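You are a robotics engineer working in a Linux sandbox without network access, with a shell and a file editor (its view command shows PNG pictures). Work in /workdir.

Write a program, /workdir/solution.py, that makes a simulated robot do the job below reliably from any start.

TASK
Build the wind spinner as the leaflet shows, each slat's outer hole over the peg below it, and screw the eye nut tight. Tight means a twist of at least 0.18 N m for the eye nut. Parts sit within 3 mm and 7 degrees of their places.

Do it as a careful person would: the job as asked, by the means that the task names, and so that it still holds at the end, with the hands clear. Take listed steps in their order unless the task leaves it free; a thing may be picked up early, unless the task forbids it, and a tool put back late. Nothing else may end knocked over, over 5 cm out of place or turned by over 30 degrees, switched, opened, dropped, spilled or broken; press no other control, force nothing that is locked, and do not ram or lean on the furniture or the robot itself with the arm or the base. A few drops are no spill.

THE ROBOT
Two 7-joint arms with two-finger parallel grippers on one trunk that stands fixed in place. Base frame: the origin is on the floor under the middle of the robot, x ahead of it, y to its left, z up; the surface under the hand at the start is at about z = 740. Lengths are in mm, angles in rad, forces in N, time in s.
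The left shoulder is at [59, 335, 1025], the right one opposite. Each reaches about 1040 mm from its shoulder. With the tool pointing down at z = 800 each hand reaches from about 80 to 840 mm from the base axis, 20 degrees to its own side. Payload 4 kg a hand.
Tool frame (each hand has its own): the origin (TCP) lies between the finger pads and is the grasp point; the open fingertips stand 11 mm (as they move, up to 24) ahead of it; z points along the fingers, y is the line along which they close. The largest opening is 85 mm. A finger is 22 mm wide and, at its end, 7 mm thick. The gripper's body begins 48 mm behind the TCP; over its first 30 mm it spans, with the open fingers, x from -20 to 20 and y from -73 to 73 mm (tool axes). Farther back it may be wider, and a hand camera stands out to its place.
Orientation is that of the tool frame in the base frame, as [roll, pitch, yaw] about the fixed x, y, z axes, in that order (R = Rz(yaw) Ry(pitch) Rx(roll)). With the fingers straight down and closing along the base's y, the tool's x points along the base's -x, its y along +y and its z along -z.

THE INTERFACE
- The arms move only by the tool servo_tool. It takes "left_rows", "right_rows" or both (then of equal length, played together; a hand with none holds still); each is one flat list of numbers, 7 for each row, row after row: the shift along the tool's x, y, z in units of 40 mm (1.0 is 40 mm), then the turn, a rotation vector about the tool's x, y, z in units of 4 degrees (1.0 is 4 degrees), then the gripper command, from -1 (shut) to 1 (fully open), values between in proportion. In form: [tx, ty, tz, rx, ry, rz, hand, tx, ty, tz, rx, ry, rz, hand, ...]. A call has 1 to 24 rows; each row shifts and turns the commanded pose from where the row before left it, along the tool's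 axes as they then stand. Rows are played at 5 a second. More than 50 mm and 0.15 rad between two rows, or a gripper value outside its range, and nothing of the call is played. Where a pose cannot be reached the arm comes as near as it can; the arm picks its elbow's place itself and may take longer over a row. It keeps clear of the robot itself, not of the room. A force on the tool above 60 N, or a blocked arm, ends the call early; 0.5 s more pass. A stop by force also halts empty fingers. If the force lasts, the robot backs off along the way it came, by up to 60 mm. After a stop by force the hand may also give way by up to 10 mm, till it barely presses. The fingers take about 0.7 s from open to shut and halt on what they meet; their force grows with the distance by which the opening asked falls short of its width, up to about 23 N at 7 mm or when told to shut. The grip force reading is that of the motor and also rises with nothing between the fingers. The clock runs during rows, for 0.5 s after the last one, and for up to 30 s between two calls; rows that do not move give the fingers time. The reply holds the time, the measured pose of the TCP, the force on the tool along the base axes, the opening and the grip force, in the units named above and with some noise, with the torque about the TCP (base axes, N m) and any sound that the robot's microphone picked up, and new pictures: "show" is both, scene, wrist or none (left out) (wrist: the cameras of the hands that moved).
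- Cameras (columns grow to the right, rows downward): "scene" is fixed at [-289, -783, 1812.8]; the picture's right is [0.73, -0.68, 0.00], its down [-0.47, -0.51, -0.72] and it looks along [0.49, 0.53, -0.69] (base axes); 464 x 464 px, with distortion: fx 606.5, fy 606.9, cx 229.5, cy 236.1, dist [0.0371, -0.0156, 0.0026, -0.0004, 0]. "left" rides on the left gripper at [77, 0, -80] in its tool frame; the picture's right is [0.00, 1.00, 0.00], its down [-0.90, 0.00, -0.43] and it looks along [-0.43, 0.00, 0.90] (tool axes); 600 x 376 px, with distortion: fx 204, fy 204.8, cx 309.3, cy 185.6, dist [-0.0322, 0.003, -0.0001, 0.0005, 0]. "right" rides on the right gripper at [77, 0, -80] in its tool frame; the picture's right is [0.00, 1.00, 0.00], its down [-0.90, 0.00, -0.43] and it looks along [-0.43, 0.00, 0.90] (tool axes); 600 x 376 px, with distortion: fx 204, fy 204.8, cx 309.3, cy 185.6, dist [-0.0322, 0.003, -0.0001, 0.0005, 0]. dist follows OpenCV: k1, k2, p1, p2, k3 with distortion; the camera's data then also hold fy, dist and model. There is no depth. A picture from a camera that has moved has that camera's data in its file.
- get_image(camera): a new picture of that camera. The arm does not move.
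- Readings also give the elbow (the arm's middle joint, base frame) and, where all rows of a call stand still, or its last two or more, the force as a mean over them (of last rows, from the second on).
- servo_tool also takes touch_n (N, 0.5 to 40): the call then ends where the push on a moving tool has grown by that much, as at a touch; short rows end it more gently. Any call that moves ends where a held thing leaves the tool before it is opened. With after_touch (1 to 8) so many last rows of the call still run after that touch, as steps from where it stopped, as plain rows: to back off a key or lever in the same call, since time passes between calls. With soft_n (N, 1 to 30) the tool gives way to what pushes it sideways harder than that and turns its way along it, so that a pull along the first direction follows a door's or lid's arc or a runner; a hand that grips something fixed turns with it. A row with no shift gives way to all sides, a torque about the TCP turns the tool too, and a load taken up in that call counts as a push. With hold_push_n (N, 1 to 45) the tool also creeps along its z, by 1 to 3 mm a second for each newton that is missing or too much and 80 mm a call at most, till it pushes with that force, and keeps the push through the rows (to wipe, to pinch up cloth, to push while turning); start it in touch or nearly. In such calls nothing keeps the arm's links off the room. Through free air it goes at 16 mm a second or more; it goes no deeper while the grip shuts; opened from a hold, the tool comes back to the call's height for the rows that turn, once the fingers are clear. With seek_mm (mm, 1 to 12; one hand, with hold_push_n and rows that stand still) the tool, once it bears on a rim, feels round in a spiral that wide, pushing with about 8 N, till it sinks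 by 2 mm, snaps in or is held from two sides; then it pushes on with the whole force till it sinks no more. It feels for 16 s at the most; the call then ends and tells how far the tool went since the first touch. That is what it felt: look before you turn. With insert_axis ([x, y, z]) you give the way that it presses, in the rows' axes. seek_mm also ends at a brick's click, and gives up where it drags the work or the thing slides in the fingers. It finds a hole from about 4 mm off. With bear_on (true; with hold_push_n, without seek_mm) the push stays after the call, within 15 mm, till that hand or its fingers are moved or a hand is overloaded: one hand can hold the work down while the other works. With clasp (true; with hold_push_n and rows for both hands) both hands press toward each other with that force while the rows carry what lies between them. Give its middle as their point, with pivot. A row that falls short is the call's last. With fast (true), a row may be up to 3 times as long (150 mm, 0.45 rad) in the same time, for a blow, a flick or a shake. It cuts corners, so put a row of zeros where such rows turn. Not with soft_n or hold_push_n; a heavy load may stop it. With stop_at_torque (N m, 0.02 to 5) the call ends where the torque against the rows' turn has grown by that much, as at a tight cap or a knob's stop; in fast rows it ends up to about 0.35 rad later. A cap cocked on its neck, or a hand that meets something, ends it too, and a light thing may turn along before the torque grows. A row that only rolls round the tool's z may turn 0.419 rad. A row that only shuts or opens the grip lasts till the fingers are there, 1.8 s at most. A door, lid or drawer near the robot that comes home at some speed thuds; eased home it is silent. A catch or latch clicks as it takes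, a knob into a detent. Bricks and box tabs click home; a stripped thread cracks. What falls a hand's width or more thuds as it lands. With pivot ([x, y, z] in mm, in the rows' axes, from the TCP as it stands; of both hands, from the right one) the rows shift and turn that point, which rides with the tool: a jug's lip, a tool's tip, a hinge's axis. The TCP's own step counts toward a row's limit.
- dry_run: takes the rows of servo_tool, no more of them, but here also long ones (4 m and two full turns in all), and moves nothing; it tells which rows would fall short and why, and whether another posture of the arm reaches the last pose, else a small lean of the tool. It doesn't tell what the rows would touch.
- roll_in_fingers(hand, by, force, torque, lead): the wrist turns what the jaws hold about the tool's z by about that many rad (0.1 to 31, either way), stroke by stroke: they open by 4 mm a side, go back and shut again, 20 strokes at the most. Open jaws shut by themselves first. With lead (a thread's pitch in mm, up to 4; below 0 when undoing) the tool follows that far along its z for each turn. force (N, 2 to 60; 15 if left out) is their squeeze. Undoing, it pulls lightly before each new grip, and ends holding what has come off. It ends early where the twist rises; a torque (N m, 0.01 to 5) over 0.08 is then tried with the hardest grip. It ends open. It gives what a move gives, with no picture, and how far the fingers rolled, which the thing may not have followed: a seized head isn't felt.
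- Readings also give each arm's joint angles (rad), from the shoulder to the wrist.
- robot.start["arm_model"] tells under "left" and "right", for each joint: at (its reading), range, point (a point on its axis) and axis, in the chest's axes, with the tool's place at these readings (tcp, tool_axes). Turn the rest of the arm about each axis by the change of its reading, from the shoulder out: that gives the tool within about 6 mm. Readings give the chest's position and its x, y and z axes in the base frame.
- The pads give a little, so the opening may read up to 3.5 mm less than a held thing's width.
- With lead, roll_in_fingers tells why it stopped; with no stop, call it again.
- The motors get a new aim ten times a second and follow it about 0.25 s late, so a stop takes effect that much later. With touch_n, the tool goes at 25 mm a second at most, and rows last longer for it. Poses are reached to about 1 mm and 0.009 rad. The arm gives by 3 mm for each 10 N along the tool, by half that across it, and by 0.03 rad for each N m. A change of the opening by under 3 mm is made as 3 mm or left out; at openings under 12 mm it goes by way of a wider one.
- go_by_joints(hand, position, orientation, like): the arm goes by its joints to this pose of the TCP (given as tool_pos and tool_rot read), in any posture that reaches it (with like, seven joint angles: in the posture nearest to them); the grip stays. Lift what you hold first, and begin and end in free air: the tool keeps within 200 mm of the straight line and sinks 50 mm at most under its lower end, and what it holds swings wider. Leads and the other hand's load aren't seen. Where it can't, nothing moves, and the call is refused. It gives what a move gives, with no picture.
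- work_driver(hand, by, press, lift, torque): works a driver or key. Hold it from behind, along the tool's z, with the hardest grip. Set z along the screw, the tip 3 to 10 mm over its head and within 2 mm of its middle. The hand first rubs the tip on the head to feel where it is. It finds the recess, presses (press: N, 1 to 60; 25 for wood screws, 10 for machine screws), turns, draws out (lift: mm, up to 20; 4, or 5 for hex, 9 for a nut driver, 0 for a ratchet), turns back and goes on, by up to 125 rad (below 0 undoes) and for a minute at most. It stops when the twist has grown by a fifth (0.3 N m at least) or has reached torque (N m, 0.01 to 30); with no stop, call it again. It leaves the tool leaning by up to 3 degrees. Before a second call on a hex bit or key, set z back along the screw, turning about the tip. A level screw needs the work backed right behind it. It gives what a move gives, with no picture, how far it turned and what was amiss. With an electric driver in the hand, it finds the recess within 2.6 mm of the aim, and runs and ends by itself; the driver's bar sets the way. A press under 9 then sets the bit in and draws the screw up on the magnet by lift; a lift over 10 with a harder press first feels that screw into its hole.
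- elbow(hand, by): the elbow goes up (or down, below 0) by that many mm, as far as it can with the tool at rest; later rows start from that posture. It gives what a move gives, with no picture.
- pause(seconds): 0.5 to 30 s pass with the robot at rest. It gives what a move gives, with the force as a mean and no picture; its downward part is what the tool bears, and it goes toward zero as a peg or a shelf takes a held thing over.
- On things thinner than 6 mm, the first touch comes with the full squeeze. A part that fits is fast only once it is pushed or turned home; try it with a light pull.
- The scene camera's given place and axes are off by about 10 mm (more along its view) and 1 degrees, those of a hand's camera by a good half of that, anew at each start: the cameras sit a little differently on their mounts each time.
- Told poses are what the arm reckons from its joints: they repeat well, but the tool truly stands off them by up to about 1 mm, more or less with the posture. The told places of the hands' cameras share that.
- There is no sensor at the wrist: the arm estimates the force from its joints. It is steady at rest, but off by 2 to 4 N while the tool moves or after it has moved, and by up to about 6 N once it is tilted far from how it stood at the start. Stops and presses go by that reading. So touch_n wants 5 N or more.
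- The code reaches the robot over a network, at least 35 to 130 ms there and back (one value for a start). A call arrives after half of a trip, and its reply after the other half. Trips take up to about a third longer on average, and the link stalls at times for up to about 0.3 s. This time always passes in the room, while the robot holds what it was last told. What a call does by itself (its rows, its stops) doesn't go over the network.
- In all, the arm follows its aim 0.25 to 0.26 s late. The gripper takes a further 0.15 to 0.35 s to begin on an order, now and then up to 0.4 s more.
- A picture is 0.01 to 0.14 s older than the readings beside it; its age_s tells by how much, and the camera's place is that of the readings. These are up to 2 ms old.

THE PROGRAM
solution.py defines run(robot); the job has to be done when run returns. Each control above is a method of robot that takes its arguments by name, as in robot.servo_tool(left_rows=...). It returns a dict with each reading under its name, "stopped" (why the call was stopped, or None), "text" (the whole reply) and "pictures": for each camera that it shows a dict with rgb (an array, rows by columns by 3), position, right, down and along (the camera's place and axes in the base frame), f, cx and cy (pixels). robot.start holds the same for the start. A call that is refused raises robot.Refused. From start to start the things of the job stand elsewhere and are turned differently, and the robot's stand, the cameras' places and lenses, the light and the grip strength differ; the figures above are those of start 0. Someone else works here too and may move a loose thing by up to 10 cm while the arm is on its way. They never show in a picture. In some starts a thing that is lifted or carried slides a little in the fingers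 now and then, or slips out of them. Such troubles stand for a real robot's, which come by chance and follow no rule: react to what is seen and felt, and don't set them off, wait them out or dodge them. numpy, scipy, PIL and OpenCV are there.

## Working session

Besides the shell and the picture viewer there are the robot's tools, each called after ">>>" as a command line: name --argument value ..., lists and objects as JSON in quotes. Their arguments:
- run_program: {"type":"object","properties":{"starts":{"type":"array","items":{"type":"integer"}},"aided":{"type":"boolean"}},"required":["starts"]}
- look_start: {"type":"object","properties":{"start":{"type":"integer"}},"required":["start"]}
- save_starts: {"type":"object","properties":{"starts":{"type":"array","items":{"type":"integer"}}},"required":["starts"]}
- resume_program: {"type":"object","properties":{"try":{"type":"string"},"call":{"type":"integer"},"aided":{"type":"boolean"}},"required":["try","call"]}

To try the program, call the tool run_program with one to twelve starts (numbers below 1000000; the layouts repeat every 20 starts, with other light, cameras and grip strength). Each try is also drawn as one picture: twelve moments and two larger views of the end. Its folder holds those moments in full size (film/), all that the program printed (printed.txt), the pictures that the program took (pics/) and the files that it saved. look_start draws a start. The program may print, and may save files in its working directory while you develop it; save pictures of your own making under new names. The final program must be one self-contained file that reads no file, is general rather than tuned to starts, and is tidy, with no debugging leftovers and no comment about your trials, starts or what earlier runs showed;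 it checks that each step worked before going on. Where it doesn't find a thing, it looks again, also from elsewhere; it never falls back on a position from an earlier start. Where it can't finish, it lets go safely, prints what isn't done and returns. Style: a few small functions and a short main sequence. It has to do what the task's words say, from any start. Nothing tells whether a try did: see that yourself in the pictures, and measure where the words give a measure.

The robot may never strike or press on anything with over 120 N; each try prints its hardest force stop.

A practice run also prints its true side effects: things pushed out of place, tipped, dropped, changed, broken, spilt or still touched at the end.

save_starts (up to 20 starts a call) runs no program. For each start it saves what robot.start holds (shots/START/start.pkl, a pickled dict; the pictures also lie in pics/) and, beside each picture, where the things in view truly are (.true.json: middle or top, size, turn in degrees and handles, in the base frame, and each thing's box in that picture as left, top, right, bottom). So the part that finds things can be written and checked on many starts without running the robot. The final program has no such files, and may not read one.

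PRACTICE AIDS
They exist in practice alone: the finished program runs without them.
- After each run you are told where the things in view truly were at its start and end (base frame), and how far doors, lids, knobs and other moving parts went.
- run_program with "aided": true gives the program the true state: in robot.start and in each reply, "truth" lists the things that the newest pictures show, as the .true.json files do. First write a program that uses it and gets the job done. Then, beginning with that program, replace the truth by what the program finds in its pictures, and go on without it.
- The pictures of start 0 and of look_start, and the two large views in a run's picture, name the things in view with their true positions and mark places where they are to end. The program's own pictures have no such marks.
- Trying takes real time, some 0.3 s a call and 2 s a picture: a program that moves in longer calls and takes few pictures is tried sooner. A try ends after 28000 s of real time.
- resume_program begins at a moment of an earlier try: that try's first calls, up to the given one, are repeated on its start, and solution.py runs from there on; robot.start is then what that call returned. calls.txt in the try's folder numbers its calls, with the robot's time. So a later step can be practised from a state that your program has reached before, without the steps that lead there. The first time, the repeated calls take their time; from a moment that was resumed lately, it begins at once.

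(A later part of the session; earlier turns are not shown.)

```bash
cd /workdir; cat src/e_find.py src/f_bench.py
```

```text
# ---------------------------------------------------------------- finding the parts

class TopView:
    """What a set of views shows on a level plane."""
    CELL = 4
    XS, YS = np.arange(120, 840, CELL), np.arange(-720, 720, CELL)

    def __init__(self, views, z, covers=()):
        self.views, self.covers, self.points = views, covers, grid(self.XS, self.YS, z)
        self.shape = len(self.XS), len(self.YS)
        self.pixels = [view.pixels(self.points).reshape(*self.shape, 2) for view in views]
        weights = np.array([view.weights(self.points, covers).reshape(self.shape) for view in views])
        self.weights = weights / (weights.sum(0) + 0.05)
        self.allowed = np.ones(self.shape, bool)

    def within(self, boxes, margin):
        inside = np.zeros(len(self.points), bool)
        for T, half in boxes:
            inside |= (abs((self.points - T[:3, 3]) @ T[:3, :3]) < half + [margin, margin, 30]).all(1)
        return inside.reshape(self.shape)

    def patches(self, name, length, width, headings, least, count=1):
        """The poses of the best patches of that colour: rectangles, or discs if square. They score 1 at most."""
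        seen = sum(w * read_pixels(view.mask(name), at) for w, view, at in zip(self.weights, self.views, self.pixels))
        reach = int(np.hypot(length, width) / 2 + 14) // self.CELL
        cells = grid(*[np.arange(-reach, reach + 1) * self.CELL] * 2, 0)
        scores = []
        for angle in headings:
            x, y, _ = abs(apply(turn('z', -angle), cells)).T
            out = np.hypot(x, y) - width / 2 if length == width else np.maximum(x - length / 2, y - width / 2)
            inside, around = out < 0, (out > 3) & (out < 12)
            kernel = (inside / inside.sum() - around / around.sum()).reshape(2 * reach + 1, -1)
            scores.append((cv2.filter2D(seen * self.allowed, -1, kernel) * self.allowed).ravel())
        angles, scores, found = np.array(headings)[np.argmax(scores, 0)], np.max(scores, 0), []
        while len(found) < count and scores.max() > least:
            cell = scores.argmax()
            found.append(pose(self.points[cell]) @ turn('z', angles[cell]))
            scores[norm(self.points - self.points[cell], axis=1) < max(length / 4, 25) / (1 + (count > 5))] = 0
        return found


def best_fit(guesses, views, covers, reaches=COARSE + FINE, slack=FREE, enough=0.85):
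    """Fits one guess after the other, and returns the part that agrees best with the views."""
    best, most = None, 0.45
    for part in guesses:
        near = best_views(part.T[:3, 3], views)
        fit([part], near, reaches, slack, covers=covers)
        score = agreement(part, near, covers)
        if score > most:
            best, most = part, score
        if score > enough:
            break
    return best


def has_colour(part, views, covers):
    """Whether the part's colour shows just inside its outline."""
    seen = []
    for view in best_views(part.T[:3, 3], views):
        edges = part.edges(apply(inv(part.T), view.eye))
        points = apply(part.T, (edges[:, :3] - 2 * edges[:, 6:9])[edges[:, 9] > 0])
        seen += [*view.sample(view.mask(part.name), points)[view.shows(points, covers)]]
    return bool(seen) and np.mean(seen) > 0.4


def find_held(part, view):
    """Measures a part between the pads, along which it may have slid or swung."""
    best, most = None, 0.45
    for x, z, angle, reaches in [(0, 0, 0, FINE), (0, 0, 0, COARSE + FINE), *SLIDES]:
        guess = part.at(view.tool @ shift(x, 0, z) @ turn('y', angle) @ inv(view.tool) @ part.T)
        fit([guess], [view], reaches, (3, 0.5, 3, 1, 5, 1), view.tool[:3, :3])
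        score = agreement(guess, [view])
        if score > most:
            best, most = guess, score + 0.03
        if score > 0.8:
            break
    return best


SLIDES = [(x, z, angle, COARSE[2:] + FINE) for x, z, angle in
          [(5, 0, 0), (-5, 0, 0), (0, 5, 0), (0, -5, 0), (0, 0, 8), (0, 0, -8), (10, 0, 0), (-10, 0, 0)]]


def orient(slat, views):
    """Turns the slat's model end for end or face for face, to where the views show the peg and the outer hole."""
    def evidence(T):
        total = 0.5 * (tilt(T) < 8)     # a slat seldom lies flat with its peg down
        for view in views:
            eye = apply(inv(T), view.eye)
            face = THICK if eye[2] > THICK / 2 else 0
            spots = apply(T, [slat.peg + [0, 0, 4], [ARM, 0, face], [-ARM / 2, 4, face], [ARM / 2, 0, face]])
            weights = view.weights(spots, slat.at(T).boxes()[:1])
            peg, hole, *paint = view.sample(view.rgb, spots).clip(0.01)
            total += weights[0] * (min(norm(peg - paint[0]) / norm(paint[0]) / 0.25, 1) - 0.4)
            total += weights[1] * abs(unit(eye)[2]) ** 2 * (0.8 - hole.max() / paint[1].max())
        return total
    flips = [np.eye(4)] + [shift(z=THICK / 2) @ turn(axis, 180) @ shift(z=-THICK / 2) for axis in 'xyz']
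    slat.ev = [evidence(slat.T @ flip) for flip in flips]
    slat.T = max((slat.T @ flip for flip in flips), key=evidence)


def slat_guesses(name, top, count):
    return [Slat(name, T @ shift(z=-THICK / 2)) for T in top.patches(name, LENGTH[name], WIDTH, range(0, 180, 6), 0.25, count)]


def find_slat(name, top):
    rolls = [shift(z=THICK / 2 - sink) @ turn('x', roll) @ shift(z=-THICK / 2)
             for roll, sink in ((0, 0), (0, 15), (35, 10), (-35, 10), (90, 0))]
    guesses = (guess.at(guess.T @ roll) for guess in slat_guesses(name, top, 3) for roll in rolls)
    slat = best_fit(guesses, top.views, top.covers)
    if slat:
        orient(slat, best_views(slat.T[:3, 3], top.views))
    return slat


def find_bead(name, top):
    ways = [np.eye(4), shift(z=-15)] + [turn('zx', angle, 90) @ shift(y=6) for angle in range(0, 180, 30)]
    guesses = (Bead(name, T @ way @ shift(z=-BEAD_HIGH / 2))
               for T in top.patches(name, 30, 30, [0], 0.2, 3) for way in ways)
    return best_fit(guesses, top.views, top.covers, COARSE[2:] + FINE, enough=0.65)


def find_nut(name, top):
    guesses = (nut_near(T[:3, 3], top) for T in top.patches(name, 28, 28, [0], 0.12, 3))
    return best_fit(guesses, top.views, top.covers, (), enough=0.55)


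def nut_near(place, top):
    """Tries the nut's shape in all the ways it can lie against the votes in the space around the place."""
    views, steps = best_views(place, top.views), np.arange(-45, 46, 3)
    space = grid(steps, steps, steps)
    filled = votes('nut', place + space, views, top.covers).reshape([len(steps)] * 3)
    solid, shifts = space[Nut.contains(space / 2)] / 2, space[(abs(space) <= 15).all(1)]
    guesses = []
    for angle, lean in itertools.product(range(0, 360, 20), (0, 107, 132)):
        lying = turn('zx', angle, lean) @ shift(z=-18)
        cells = np.round((apply(lying, solid[::23])[None] + shifts[:, None] + 45) / 3).astype(int).clip(0, 30)
        scores = filled[tuple(np.moveaxis(cells, 2, 0))].mean(1)
        guesses.append(Nut('nut', pose(place + shifts[scores.argmax()]) @ lying))

    def overlap(nut):
        total = 0
        for view in views:
            at = np.unique(view.pixels(apply(nut.T, solid)).round() @ [1, 1j])
            total += (read_pixels(view.mask('nut'), np.c_[at.real, at.imag]) - 0.35).sum() * norm(view.eye - place)
        return total
    guesses = sorted(guesses, key=overlap)[-5:]
    for nut in guesses:
        fit([nut], views, COARSE[2:] + FINE, covers=top.covers)
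    return max(guesses, key=overlap)


def find_foot(views, board):
    top = TopView(views, board.T[2, 3] + 19)
    top.allowed = top.within(board.boxes(), 0)
    guesses = (Foot('foot', raised(T, -19)) for T in top.patches('foot', 80, 80, [0], 0.1, 30))
    foot = best_fit(guesses, views, (), COARSE[2:] + FINE, FLAT, enough=0.72)
    if foot:
        views = best_views(foot.T[:3, 3], views)
        around = edge_arc([0, 0, FOOT_HIGH + PEG_HIGH - 2], ARM, 120)[:, :3]
        seen = np.maximum(votes('peg', apply(foot.T, around), views) - 0.2, 0)
        foot.T = foot.T @ turn('z', heading(seen @ around))
        fit([foot], views, FINE, FLAT)
        return foot if seen.any() else None


def find_board(views):
    """Finds the board, and on the way learns from the slats how the cameras sit on their mounts."""
    top = TopView(views, TABLE_Z + BOARD_SIZE[2] + 9)
    slats = []
    for name in ORDER[:-1]:
        top.allowed = ~top.within(boxes_of(slats), 5)
        slats += slat_guesses(name, top, 1)
    fit(slats, views, COARSE + FINE, calibrate=True)
    slats = [slat for slat in slats if agreement(slat, views) > 0.6]
    if len(slats) < 5:
        return None
    for slat in slats:
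        orient(slat, best_views(slat.T[:3, 3], views))
    fit(slats, views, FINE[2:], calibrate=True)
    top = TopView(views, np.median([slat.T[2, 3] for slat in slats]))
    for T in top.patches('board', *BOARD_SIZE[:2], np.arange(-105, -74, 1.5), 0.1):
        board = Board('board', T)
        fit([board], views, COARSE[2:] + FINE, FLAT, covers=grown(boxes_of(slats), 4))
        return board


def lay_flat(part, views, heights, covers):
    """Sets the model flat on one of the surfaces if the views agree with that as well."""
    for z in heights:
        if tilt(part.T) < 12 and abs(part.T[2, 3] - z) < 4:
            flat = part.at(raised(level(part.T), z - part.T[2, 3]))
            fit([flat], views, FINE, FLAT, covers=covers)
            if agreement(flat, views, covers) > agreement(part, views, covers) - 0.15:
                part.T = flat.T


# ---------------------------------------------------------------- the bench

# place, yaw, lean and roll of the left hand for a look around; the right hand mirrors them
LOOKS = [(330, 250, 1000, 0, -25, 0), (400, 200, 1060, 10, -5, 20), (430, 260, 1000, 60, -25, -15),
         (430, 330, 995, 110, -10, -15), (470, 250, 1000, 175, -25, 0), (380, 220, 995, 215, 5, 15),
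         (400, 120, 1000, 260, -20, 0)]
VANTAGES = [(0, 0), (20, 130), (30, -130)]      # shifts of those looks, to look again from elsewhere


class Bench:
    """The hands, and what is known of the things before them."""

    def __init__(self, robot):
        self.hands = [Hand(robot, name) for name in ('left', 'right')]
        self.board = self.foot = self.rod = None
        self.loose, self.stack = [], []

    def other(self, hand):
        return self.hands[hand is self.hands[0]]

    def needed(self):
        return [*ORDER, 'nut'][len(self.stack):]

    def spinner(self):
        return [self.foot, self.rod, *self.stack]

    def leaflet(self):
        """It leans back from behind the board."""
        if not self.board:
            return box((650, -400, 0), (1000, 400, 1010))
        back = self.board.T @ shift(0, BOARD_SIZE[1] / 2 + 3, -BOARD_SIZE[2]) @ turn('x', -27)
        return box((-232, 0, 0), (232, 120, 302), back)

    def covers(self):
        return [*self.board.boxes(), self.leaflet(), *boxes_of(self.spinner())]

    def obstacles(self, part):
        """All that a hand must miss on its way to the part."""
        table = box((0, -1000, 0), (1100, 1000, self.board.T[2, 3] - BOARD_SIZE[2]))
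        others = boxes_of(other for other in self.loose if other is not part)
        return [table, *grown(self.board.boxes(), [2, 2, 0]), *self.covers()[1:], *grown(others, [1.5, 1.5, 0.5])]

    def planned(self):
        """The parts still needed, each where it belongs. A slat's outer hole goes over the peg below it."""
        T, parts = self.foot.T @ shift(z=FOOT_HIGH), []
        for k, name in enumerate([*ORDER, 'nut']):
            if k < len(self.stack):
                T = pose(T[:3, 3], self.stack[k].T[:3, :3])
            else:
                parts.append(new_part(name, pose([*self.rod.T[:2, 3], T[2, 3]], T[:3, :3])))
            T = T @ shift(z=BEAD_HIGH if name == 'bead' else THICK) @ turn('z', PEG_TURN)
        return parts

    def on_rod(self, T):
        return norm(T[:2, 3] - self.rod.T[:2, 3]) < 6

    def over_rod(self, T, gap):
        return raised(T, self.foot.T[2, 3] + ROD_HIGH + gap - T[2, 3])

    def travel(self, hand, goal, *then):
        """Takes the hand to the pose, high over everything on the table."""
        airspace = [box((0, -1000, 0), (1100, 1000, TABLE_Z + BOARD_SIZE[2] + ROD_HIGH + 3)), self.leaflet()]
        other = self.other(hand)
        return hand.fly(goal, airspace + other.boxes(other.aim), then)

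    def park(self, hand):
        rest = shift(380, hand.side * 520, 1060) @ tool(hand.side * 120)
        if norm(offset(hand.aim, rest)[:3]) > 10 and not self.travel(hand, rest):
            raise Halt(f'the {hand.name} hand cannot get out of the way')

    def look_around(self, dx, dy):
        views = []
        for hand in self.hands:
            self.park(self.other(hand))
            hand.gap, s = 85, hand.side
            for x, y, z, yaw, lean, roll in LOOKS:
                if self.travel(hand, shift(x + dx, s * (y + dy), z) @ tool(s * yaw, lean) @ turn('x', s * roll)):
                    views.append(hand.look())
        return views

    def survey(self):
        """Finds everything anew, looking from further places until the next part is among it."""
        views = []
        for vantage in VANTAGES:
            views += self.look_around(*vantage)
            if self.find_all(views) and len(self.loose) == len(self.needed()):
                return
        if not self.find_all(views) or self.needed()[0] not in [part.name for part in self.loose]:
            raise Halt(f'the spinner or the next part ({self.needed()[0]}) is not to be seen')

    def find_all(self, views):
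        self.board = self.board or find_board(views)
        if not (self.board and self.find_spinner(views)):
            return False
        z = self.board.T[2, 3]
        for hand in self.hands:
            hand.ground = apply(self.board.T, grid(range(-390, 391, 8), range(-150, 151, 8), 0))
        top, self.loose = TopView(views, z + 9, self.covers()), []
        for name in self.needed():
            top.allowed = ~top.within(boxes_of(self.loose), 5)
            part = {'bead': find_bead, 'nut': find_nut}.get(name, find_slat)(name, top)
            if part:
                lay_flat(part, best_views(part.T[:3, 3], views), (z, z - BOARD_SIZE[2]), top.covers)
                self.loose.append(part)
        return True

    def inspect(self, views):
        """Looks for the next part on the rod. It joins the stack if it sits right, else it counts as loose."""
        seat = self.planned()[0]
        guesses = (seat.at(raised(seat.T, z) @ turn('z', angle))
                   for z, angle in [(0, 0)] + [(PEG_HIGH, angle) for angle in (0, 12, -12, 30, -30)])
        part = best_fit(guesses, views, self.covers(), COARSE[2:] + FINE, (2, 2, 5, 2, 2, 10), enough=0.7)
        if not (part and self.on_rod(part.T) and part.T[2, 3] > seat.T[2, 3] - 4 and has_colour(part, views, self.covers())):
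            return False
        if part.name in LENGTH and (part.T[2, 3] > seat.T[2, 3] + 3 or abs(heading((inv(seat.T) @ part.T)[:, 0])) > 5):
            self.loose.append(part)
        else:
            part.T = pose(seat.T[:3, 3], level(part.T)[:3, :3])
            self.stack.append(part)
        return True

    def find_spinner(self, views):
        """Finds the foot, or follows the spinner by its top slat."""
        if not self.stack:
            self.foot = find_foot(views, self.board)
            self.rod = self.foot and Rod('rod', self.foot.T)
            return bool(self.foot)
        old = self.stack[:len(ORDER) - 1][-1]
        if self.follow(views):
            return True
        new = find_slat(old.name, TopView(views, old.T[2, 3] + 9))
        if new and abs(new.T[2, 3] - old.T[2, 3]) < 4 and tilt(new.T) < 12:
            self.move_spinner(old.T, new.T)
            return self.follow(views)

    def move_spinner(self, old, new):
        motion = raised(level(new), old[2, 3] - new[2, 3]) @ inv(level(old))
        for part in self.spinner():
            part.T = motion @ part.T

    def follow(self, views, covers=()):
        """Measures the spinner's top part and the rod's end. Tells whether they are about where they were."""
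        old = self.stack[-1] if self.stack else self.foot
        views, new = best_views(old.T[:3, 3], views), old.at(old.T)
        covers = [*covers, *self.rod.boxes()]
        fit([new], views, COARSE[2:] + FINE, (5, 5, 1, 0.02, 0.02, 5), covers=covers)
        if agreement(new, views, covers) < 0.5:
            return False
        self.move_spinner(old.T, new.T)
        self.rod.T = raised(new.T, self.foot.T[2, 3] - new.T[2, 3])
        fit([self.rod], views, (5, 4) + FINE, (1, 1, 0.01, 0.01, 0.01, 0.01), covers=covers[:-1] + boxes_of(self.stack))
        return True
```

```bash
cd /workdir; cat src/g_plan.py src/h_act.py src/i_main.py
```

```text
# ---------------------------------------------------------------- planning

CRUISE, HOVER = 990, 70     # a hand comes in at this height, and looks at a part from this far back

Access = collections.namedtuple('Access', 'rating hand grasp T opening entry lift')


def access(bench, hand, part, T, grasp, later=()):
    """How the hand gets to the part at pose T and away with it, also if the later boxes stand. None if it cannot."""
    at = T @ grasp.pose
    if at[2, 2] > -0.55 or at[1, 3] * hand.side < -250:
        return None
    hover = at @ shift(z=-HOVER)
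    entry = raised(hover, max(CRUISE - hover[2, 3], 0))
    entry = entry if hand.arm.room(entry) > -0.5 else pointing_down(entry)
    lift = bench.over_rod(T, 25) @ grasp.pose if bench.on_rod(T) else raised(at, 40)
    room = hand.arm.room(at, lift, *between(hover, entry, 3))
    if room < -0.5:
        return None
    way_out = between(at, lift, 7) + between(lift, entry, 7)
    tall = [*bench.rod.boxes(), *boxes_of(bench.stack), *later]
    if not bench.on_rod(T) and clearance(boxes_of(part.at(P @ inv(grasp.pose)) for P in way_out), tall) < 3:
        return None
    carrying = [solid for P in way_out for solid in hand_boxes(P, grasp.width)]
    for spare in (8, 5, 3):
        opening = min(grasp.width + 2 * spare, 85)
        boxes = [solid for P in between(at, hover, 4) + between(hover, entry, 5) for solid in hand_boxes(P, opening)]
        if clearance(boxes + carrying, [*bench.obstacles(part), *later]) > 0.3:
            air = min(clearance(boxes, [bench.leaflet(), *tall]), 20)
            rating = room + (opening - grasp.width) / 8 + air / 20 + at[1, 3] * hand.side / 500 - at[2, 2]
            return Access(rating, hand, grasp, T, opening, entry, lift)


def best(options):
    return max(filter(None, options), key=lambda option: option.rating, default=None)


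def seat_access(bench, hand, part, grasp):
    """The best way to the part's place on the rod. Bead and nut may take any heading there."""
    seat = next(planned.T for planned in bench.planned() if planned.name == part.name)
    return best(access(bench, hand, part, raised(seat, 1.5) @ turn('z', angle), grasp)
                for angle in range(0, 360, 360 if part.name in LENGTH else 45))


def direct_picks(bench, part, T, later=()):
    """The ways to take the part at pose T so that it can go on the rod."""
    for hand, grasp in itertools.product(bench.hands, part.proper_grasps()):
        pick = access(bench, hand, part, T, grasp, later)
        seat = pick and seat_access(bench, hand, part, grasp)
        if seat:
            yield pick._replace(rating=pick.rating + seat.rating)


def from_above(grasp):
    return grasp.pose[2, 2] < -0.8


def any_pick(bench, part, later=()):
    """The best way to take the part so that it can be laid down upright, by this hand or the other, or None."""
    picks = [access(bench, hand, part, part.T, grasp, later) for hand in bench.hands for grasp in part.other_grasps()]
    picks = sorted(filter(None, picks), key=lambda pick: pick.rating + 3 * from_above(pick.grasp) + grip_rating(part, pick.grasp))
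    return next((pick for pick in picks[::-1] if from_above(pick.grasp) or meeting(bench, pick.hand, part, pick.grasp)), None)


def grip_rating(part, grasp):
    """Grasps are the surer the nearer the fingertips come to the part's middle."""
    middle = np.mean([T[:3, 3] for T, _ in part.at(np.eye(4)).boxes()[:1]], 0)
    x, _, z = apply(inv(grasp.pose), middle)
    return min(tip_reach(grasp.width) - z, 4) / 4 - abs(x) / 40


def meeting(bench, giver, part, grasp):
    """Where the hands can meet in the air, and the taker's grasp from above: (the part's pose, grasp), or None."""
    taker, options = bench.other(giver), []
    A = grasp.pose
    given = [solid for P in between(A, A @ shift(z=-HOVER), 4) for solid in hand_boxes(P, grasp.width + 16)]
    for other in filter(from_above, part.other_grasps()):
        B = other.pose
        if not -0.75 < A[:3, 2] @ B[:3, 2] < 0.5 or other.width == 6:
            continue
        taken = [solid for P in between(B, B @ shift(z=-HOVER), 4) for solid in hand_boxes(P, other.width + 16)]
        gap = clearance(given, taken)
        if gap < 3:
            continue
        up, across = -unit(A[:3, 2] + B[:3, 2]), unit(B[:3, 2] - A[:3, 2]) * giver.side
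        frame = pose((A + B)[:3, 3] / 2, np.c_[np.cross(across, up), across, up])
        for pitch, y in itertools.product((0, 25, -25), (100, -100)):
            T = shift(470, y, CRUISE + 40) @ turn('y', pitch) @ inv(frame)
            room = min(hand.arm.room(T @ P, T @ P @ shift(z=-HOVER - 40)) for hand, P in ((giver, A), (taker, B)))
            if room > -0.3:
                rating = room + min(gap, 8) / 4 + grip_rating(part, other) - other.pose[2, 2]
                options.append((rating + abs(y - bench.rod.T[1, 3]) / 500, len(options), T, other))
    return max(options)[2:] if options else None


def free_places(bench, hand):
    """Ways to lay the load down upright where it can be taken properly, however high the spinner has grown."""
    part, grasp = hand.load, Grasp(inv(hand.grip), hand.width)
    later = grown(boxes_of(bench.planned()[:-1]), 6)
    others = [*boxes_of(other for other in bench.loose if other is not part), *bench.foot.boxes(), bench.leaflet()]
    places = []
    for (x, y, _), angle in itertools.product(grid(range(-360, 361, 40), range(-120, 121, 40), 0), range(0, 360, 45)):
        T = bench.board.T @ shift(x, y) @ turn('z', angle)
        ends = [(x, y) + sign * part.length / 2 * turn('z', angle)[:2, 0] for sign in (1, -1)]
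        if (np.abs(ends) < np.array(BOARD_SIZE[:2]) / 2 - 20).all():
            far = norm(T[:2, 3] - (450, hand.side * 220))
            places.append((min(clearance(part.at(T).boxes(), others), 35) - far / 15, len(places), T))
    for _, _, T in sorted(places, reverse=True):
        way = clearance(part.at(T).boxes(), others) > 12 and access(bench, hand, part, raised(T, 3), grasp, later)
        if way and way.rating > 3 and any(direct_picks(bench, part, T, later)):
            yield way._replace(T=T)


# ---------------------------------------------------------------- handling the parts

# shifts to try, one after the other, when a hole does not meet the rod at once
PROBES = [(0, 0), (1.4, 0), (-1.4, 0), (0, 1.4), (0, -1.4), (2.8, 0), (-2.8, 0), (1.6, 2), (-1.6, 2), (1.6, -2), (-1.6, -2)]


def come_to(bench, way, *path):
    hand, at = way.hand, way.T @ way.grasp.pose
    bench.park(bench.other(hand))
    if not bench.travel(hand, way.entry, at, at @ shift(z=-HOVER), way.lift):
        raise Mishap(f'the {hand.name} hand found no way')
    hand.must_go(*path)


def pick(bench, part, way):
    """Looks at the part from near, takes it and lifts it."""
    hand, grasp = way.hand, way.grasp
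    hand.gap = 85
    come_to(bench, way, part.T @ grasp.pose @ shift(z=-HOVER))
    views, covers = [hand.look()], bench.covers()
    seen = best_fit([part.at(part.T)], views, covers, COARSE[2:] + FINE, (4, 4, 0.5, 0.5, 0.5, 4))
    if seen and part.name in LENGTH:
        orient(seen, views)
    way = seen and has_colour(seen, views, covers) and access(bench, hand, part, seen.T, grasp)
    if not way or norm(offset(part.T, seen.T)[3:]) > 0.5:
        raise Mishap(f'the {part.name} part is not where it was')
    part.T = seen.T
    hand.set_gap(way.opening)
    hand.take(part, grasp)
    if hand.feel(way.lift, 15, stride=45) > 4:
        raise Mishap(f'the {part.name} part does not come up')
    hand.must_go(way.entry)
    bench.loose.remove(part)


def let_go(hand, way):
    """Opens the fingers and draws back to where the hand sees the part."""
    hand.release(way.opening)
    hand.must_go(hand.aim @ shift(z=-HOVER))
    hand.set_gap(85)
    return hand.look()


def lay_down(bench, hand, ways):
    part = hand.load
    for way in itertools.islice(ways, 4):
        at = way.T @ inv(hand.grip)
        come_to(bench, way, way.lift)
        hand.feel(raised(at, -4), 7)
        if hand.pose[2, 3] < at[2, 3] + 6:
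            part.T = way.T
            bench.loose.append(part)
            view = let_go(hand, way)
            hand.must_go(way.entry)
            if not best_fit([part], [view], bench.covers(), COARSE + FINE, (6, 6, 0.01, 0.01, 0.01, 6)):
                raise Mishap(f'the {part.name} part did not stay as it was laid down')
            return
        hand.must_go(way.lift, way.entry)
    raise Halt(f'there is no room to lay the {part.name} part down')


def hand_over(bench, giver):
    part, taker = giver.load, bench.other(giver)
    giver.look()
    T, grasp = meeting(bench, giver, part, Grasp(inv(giver.grip), giver.width)) or (None, None)
    if not (grasp and bench.travel(giver, T @ inv(giver.grip))):
        raise Mishap('the hands cannot meet')
    giver.look()
    part.T = giver.pose @ giver.grip
    at = part.T @ grasp.pose
    taker.set_gap(grasp.width + 16)
    if not bench.travel(taker, at @ shift(z=-HOVER - 40), at):
        raise Mishap('the hands cannot meet')
    taker.take(part, grasp)
    giver.release(giver.width + 16)
    giver.must_go(giver.aim @ shift(z=-HOVER - 40))
    return taker


def rearrange(bench, part):
    """Takes the part up anyhow and lays it down upright in a free place."""
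    way = any_pick(bench, part)
    if not way:
        raise Mishap(f'no hand can get at the {part.name} part')
    pick(bench, part, way)
    hand = way.hand if from_above(way.grasp) else hand_over(bench, way.hand)
    bench.park(bench.other(hand))
    hand.look()
    lay_down(bench, hand, free_places(bench, hand))


def sight_rod(bench, hand):
    """Looks at the rod from both sides. Gives the way to the load's place on it."""
    way = seat_access(bench, hand, hand.load, Grasp(inv(hand.grip), hand.width))
    if not (way and bench.travel(hand, way.lift @ shift(y=70), way.lift, way.T @ way.grasp.pose)):
        raise Mishap('the hand cannot bring the part to the rod')
    views = [hand.look()]
    hand.must_go(way.lift @ shift(y=-70))
    views.append(hand.look())
    if not bench.follow(views):
        raise Mishap('the spinner is not where it was')
    seat = bench.planned()[0].T if hand.load.name in LENGTH else pose(bench.planned()[0].T[:3, 3], way.T[:3, :3])
    way = access(bench, hand, hand.load, raised(seat, 1.5), Grasp(inv(hand.grip), hand.width))
    if not way or abs(way.T[:2, 3] - (way.T @ way.grasp.pose @ shift(z=tip_reach(hand.width)))[:2, 3]).max() > 12:
        raise Mishap('the part has moved too far in the fingers')
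    return way._replace(T=seat)


def height_over(hand, T):
    return (hand.pose @ hand.grip)[2, 3] - T[2, 3]


def slip_on_rod(bench, hand, seat):
    """Feels the middle hole onto the rod. Gives the seat as it was felt."""
    for probe in PROBES:
        top = bench.over_rod(seat @ shift(*probe), 0)
        hand.must_go(raised(top, 5) @ inv(hand.grip))
        hand.feel(raised(top, -8) @ inv(hand.grip), 10, stride=2)
        if height_over(hand, top) < -5:
            return seat @ shift(*probe)
        hand.must_go(raised(top, 5) @ inv(hand.grip))
    raise Mishap('the hole does not meet the rod')


def set_down(hand, seat):
    """Guides the load down the rod, and turns it a little either way till it sinks over the peg."""
    for twist in (0, 2, -2, 4, -4, 0):
        at = seat @ turn('z', twist) @ inv(hand.grip)
        hand.feel(raised(at, min(PEG_HIGH + 3, height_over(hand, seat) + 4)), 12, stride=45)
        hand.feel(raised(at, -3), 12, stride=2)
        if not hand.holds() or height_over(hand, seat) < 2.8:
            return
    raise Mishap('the part does not sink to its place')


def put_on_rod(bench, hand):
    way = sight_rod(bench, hand)
    set_down(hand, slip_on_rod(bench, hand, way.T))
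    found = bench.inspect([let_go(hand, way)])
    hand.must_go(way.entry)
    if not found:
        raise Mishap('the part is not on the rod')


def in_the_way(bench, part):
    """Whether no hand could get at the part any more once the next slat is on."""
    later = grown(boxes_of(bench.stack + bench.planned()[:1]), 6)
    near = norm(part.T[:2, 3] - bench.rod.T[:2, 3]) < 260
    return near and not any(direct_picks(bench, part, part.T, later)) and not any_pick(bench, part, later)


def next_step(bench):
    name = bench.needed()[0]
    part = min((part for part in bench.loose if part.name == name), key=lambda part: norm((part.T - bench.rod.T)[:2, 3]))
    for other in bench.loose:
        if other is not part and in_the_way(bench, other) and any_pick(bench, other):
            return rearrange(bench, other)
    way = best(direct_picks(bench, part, part.T))
    if not way:
        return rearrange(bench, part)
    pick(bench, part, way)
    put_on_rod(bench, way.hand)


# ---------------------------------------------------------------- the job

def free_hands(bench):
    """Lays down what a hand still holds, and lifts both hands clear."""
    for hand in bench.hands:
        if hand.holds() and bench.on_rod(hand.pose @ hand.grip):
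            hand.go(bench.over_rod(hand.pose @ hand.grip, 25) @ inv(hand.grip))
        elif not hand.holds() and hand.aim[2, 3] < CRUISE - 5:
            hand.set_gap(max(hand.gap, 40))
            hand.go(hand.aim @ shift(z=-HOVER))
    for hand in bench.hands:
        if hand.holds():
            lay_down(bench, hand, free_places(bench, hand))


def build(bench):
    """Works step by step; after a mishap it empties the hands and looks at everything again."""
    for _ in range(MISHAPS):
        try:
            free_hands(bench)
            bench.survey()
            while bench.needed():
                next_step(bench)
            return
        except Mishap as mishap:
            print(f'Trying again: {mishap}.')
    raise Halt('too much went wrong')


MISHAPS = 12


def run(robot):
    bench = Bench(robot)
    try:
        build(bench)
    except Halt as halt:
        print(f'Stopped: {halt}. Not done: {", ".join(bench.needed())}.')
    for hand in bench.hands:
        bench.park(hand)
```

```bash
cd /workdir; cat dbg.py; cat x_res.py; cat x_nonut.py
```

```text
# ======== development only
import pickle, time, traceback
np.set_printoptions(suppress=True,linewidth=220,precision=2)
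LOG=[]; B=[None]; T0=time.time()
def six(T,U=np.eye(4)): return offset(U,T)*[1,1,1,57.3,57.3,57.3]
def desc(p): return f"{p.name} {p.T[:3,3]} h{heading(p.T[:,0]):.1f} t{tilt(p.T):.1f}"
def say(*a):
    n=NC[0]; t=max(h.reading['time'] for h in B[0].hands) if B[0] else 0
    print(f'[{n} {t:.0f}s r{time.time()-T0:.0f}]',*a,flush=True)
NC=[0]; TR=open('trace.txt','w')
def state(h): return f"{h.name[0]} p{h.pose[:3,3]} F{h.read('wrist_force')} M{h.read('moment')} op{h.read('opening')} gf{h.read('grip_force')} {h.reading['stopped'] or ''}"
class Counted:
    def __init__(s,r): s.r=r; s.start=r.start; s.Refused=r.Refused
    def __getattr__(s,n):
        f=getattr(s.r,n)
        def g(**k):
            NC[0]+=1
            try: out=f(**k)
            except s.r.Refused as e: say('REFUSED',n,e); raise
            hs=[h for h in ('left','right') if k.get('hand')==h or f'{h}_rows' in k]
            opts={a:b for a,b in k.items() if a not in('left_rows','right_rows','show','position','orientation','like','hand')}
            for h in hs: TR.write(f"{NC[0]} {out['time']:.1f} {n[:5]} {h[0]} n{len(k.get(h+'_rows',[]))//7} {opts or ''} p{np.array(out[h+'_tool_pos'])} r{np.degrees(out[h+'_tool_rot']).round(1)} F{np.array(out[h+'_wrist_force'])} M{np.array(out[h+'_moment'])} op{out[h+'_opening']} gf{out[h+'_grip_force']} q{np.array(out[h+'_joint angles'])} {out['stopped'] or ''}\n"); TR.flush()
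            if out.get('stopped') and 'as was asked' not in str(out['stopped']): say('  stopped:',n,out['stopped'])
            if 'sound' in out.get('text','').lower() or 'thud' in out.get('text','').lower() or 'crack' in out.get('text','').lower(): say('  TEXT',[l for l in out['text'].split('\n') if any(w in l.lower() for w in('sound','thud','crack'))])
            return out
        return g
def wrap_fn(owner,name,after=None,before=None):
    f=owner[name] if isinstance(owner,dict) else getattr(owner,name)
    def g(*a,**k):
        c=before(*a,**k) if before else None
        r=f(*a,**k)
        if after: after(r,c,*a,**k)
        return r
    owner.__setitem__(name,g) if isinstance(owner,dict) else setattr(owner,name,g)
G=globals()
_look=Hand.look
def look(s):
    g=s.grip if s.load else None
    try: v=_look(s)
    finally:
        d=dict(s.reading['pictures'][s.name]); d.update(hand=s.name,tool=s.pose,opening=float(s.read('opening')),mount=s.mount,call=NC[0],load=s.load and s.load.name,grip=s.grip,grey=s.grey); LOG.append(d)
    if g is not None:
        v2=View(s.reading['pictures'][s.name],s)
        say('   look',len(LOG)-1,'inhand',six(inv(g)@s.grip),'ag',round(agreement(s.load.at(v.tool@s.grip),[v2]),2))
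    return v
Hand.look=look
def snap(b,tag=''):
    pickle.dump(dict(hands=[dict(aim=h.aim,gap=h.gap,mount=h.mount,grey=h.grey,ground=h.ground,load=h.load and (h.load.name,h.load.T),grip=h.grip,width=h.width) for h in b.hands],
        board=b.board.T,foot=b.foot.T,rod=b.rod.T,loose=[(p.name,p.T) for p in b.loose],stack=[(p.name,p.T) for p in b.stack]),open(f'snap_{NC[0]}.pkl','wb'))
wrap_fn(Bench,'__init__',lambda r,c,s,robot:B.__setitem__(0,s))
wrap_fn(Bench,'survey',lambda r,c,s:say('survey',len(s.loose),'of',len(s.needed()),desc(s.foot),[desc(p) for p in s.loose if tilt(p.T)>1 or p.T[2,3]<750]))
wrap_fn(G,'next_step',None,lambda b:(say('== step',len(b.stack),b.needed()[0]),snap(b)))
wrap_fn(G,'pick',lambda r,c,b,p,w:say('  picked; hover fix',six(inv(c)@p.T),state(w.hand)),lambda b,p,w:(say('  pick',desc(p),w.hand.name,f'lean {180-tilt(w.grasp.pose):.0f} w{w.grasp.width} op{w.opening} r{w.rating:.1f}'),p.T)[1])
wrap_fn(Bench,'follow',lambda r,c,s,v:say('   follow',r,'rod moved',(s.rod.T-c[0])[:2,3],'rod-top',(s.rod.T-(s.stack or [s.foot])[-1].T)[:2,3],'turn',round(wrap(heading(s.foot.T[:,0])-c[1]),1)),lambda s,v:(s.rod.T,heading(s.foot.T[:,0])))
wrap_fn(G,'slip_on_rod',lambda r,c,b,h,seat:say('   on rod; probe',(inv(seat)@r)[:2,3],state(h)))
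wrap_fn(G,'set_down',lambda r,c,h,seat:say('   set down; calls',NC[0]-c,'height',h.load and round(height_over(h,seat),1),state(h)),lambda h,s:NC[0])
wrap_fn(Bench,'inspect',lambda r,c,s,v:say('   inspect',r,len(s.stack)>c[0] and six(inv(c[1])@s.stack[-1].T)),lambda s,v:(len(s.stack),s.planned()[0].T))
wrap_fn(G,'hand_over',lambda r,c,b,g:say('  handed over',state(r)),lambda b,g:say('  hand over'))
wrap_fn(G,'lay_down',lambda r,c,b,h,w:say('  laid',desc(b.loose[-1])),lambda b,h,w:say('  lay down'))
wrap_fn(Hand,'arrive',lambda r,c,s,goal,ran:(not r) and TR.write(f'   not arrived: miss {six(goal,s.pose)}\n'))
def resume(robot,path,call):
    S=pickle.load(open(f'{path}/snap_{call}.pkl','rb')); NC[0]=call
    k=int(path.split('start')[1].split('_')[0])
    if 'arm_model' not in robot.start:
        robot.start={**pickle.load(open(f'{path}/start.pkl','rb')),**robot.start}
    b=Bench(robot)
    for h,d in zip(b.hands,S['hands']):
        for k,v in d.items(): setattr(h,k,v)
        if h.load: h.load=new_part(*h.load)
    b.board,b.foot,b.rod=Board('board',S['board']),Foot('foot',S['foot']),Rod('rod',S['rod'])
    b.loose=[new_part(*p) for p in S['loose']]; b.stack=[new_part(*p) for p in S['stack']]
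    return b
_run=run
def run(robot):
    pickle.dump({k:v for k,v in robot.start.items() if k!='pictures'},open('start.pkl','wb'))
    try: _run(Counted(robot))
    except Exception: traceback.print_exc(); print(traceback.format_exc())
    finally: pickle.dump(LOG,open('log.pkl','wb'))
def tr(h):
    return [(t['name'][-4:],t['yaw']) for t in h.reading.get('truth',[]) if 'nut' in t['name'] or 'bead' in t['name']]
def _run(robot):
    b=resume(robot,'/workdir/runs/026_start0',481); h=b.hands[1]
    h.aim=h.pose; h.go(raised(h.aim,8)); h.set_gap(46); h.must_go(raised(h.aim,2)@turn('z',-90),raised(h.aim,2)@turn('z',-180)); T=pointing_down(h.pose); T[:3,3]=[386.8,-34.3,963]
    h.must_go(T); h.set_gap(0); say(state(h)); h.go(raised(h.aim,-22),stride=5); say(state(h))
    for k in range(15):
        h.go(h.aim@turn('z',12),show='wrist'); say(k,round(heading(h.pose[:,0]),1),state(h),tr(h))
    print(h.reading['text'][-300:])
_ns=next_step
def next_step(b):
    if b.needed()==['nut'] and best(direct_picks(b,b.loose[0],b.loose[0].T)): snap(b); say('ready for nut'); raise Halt('nut')
    _ns(b)
```

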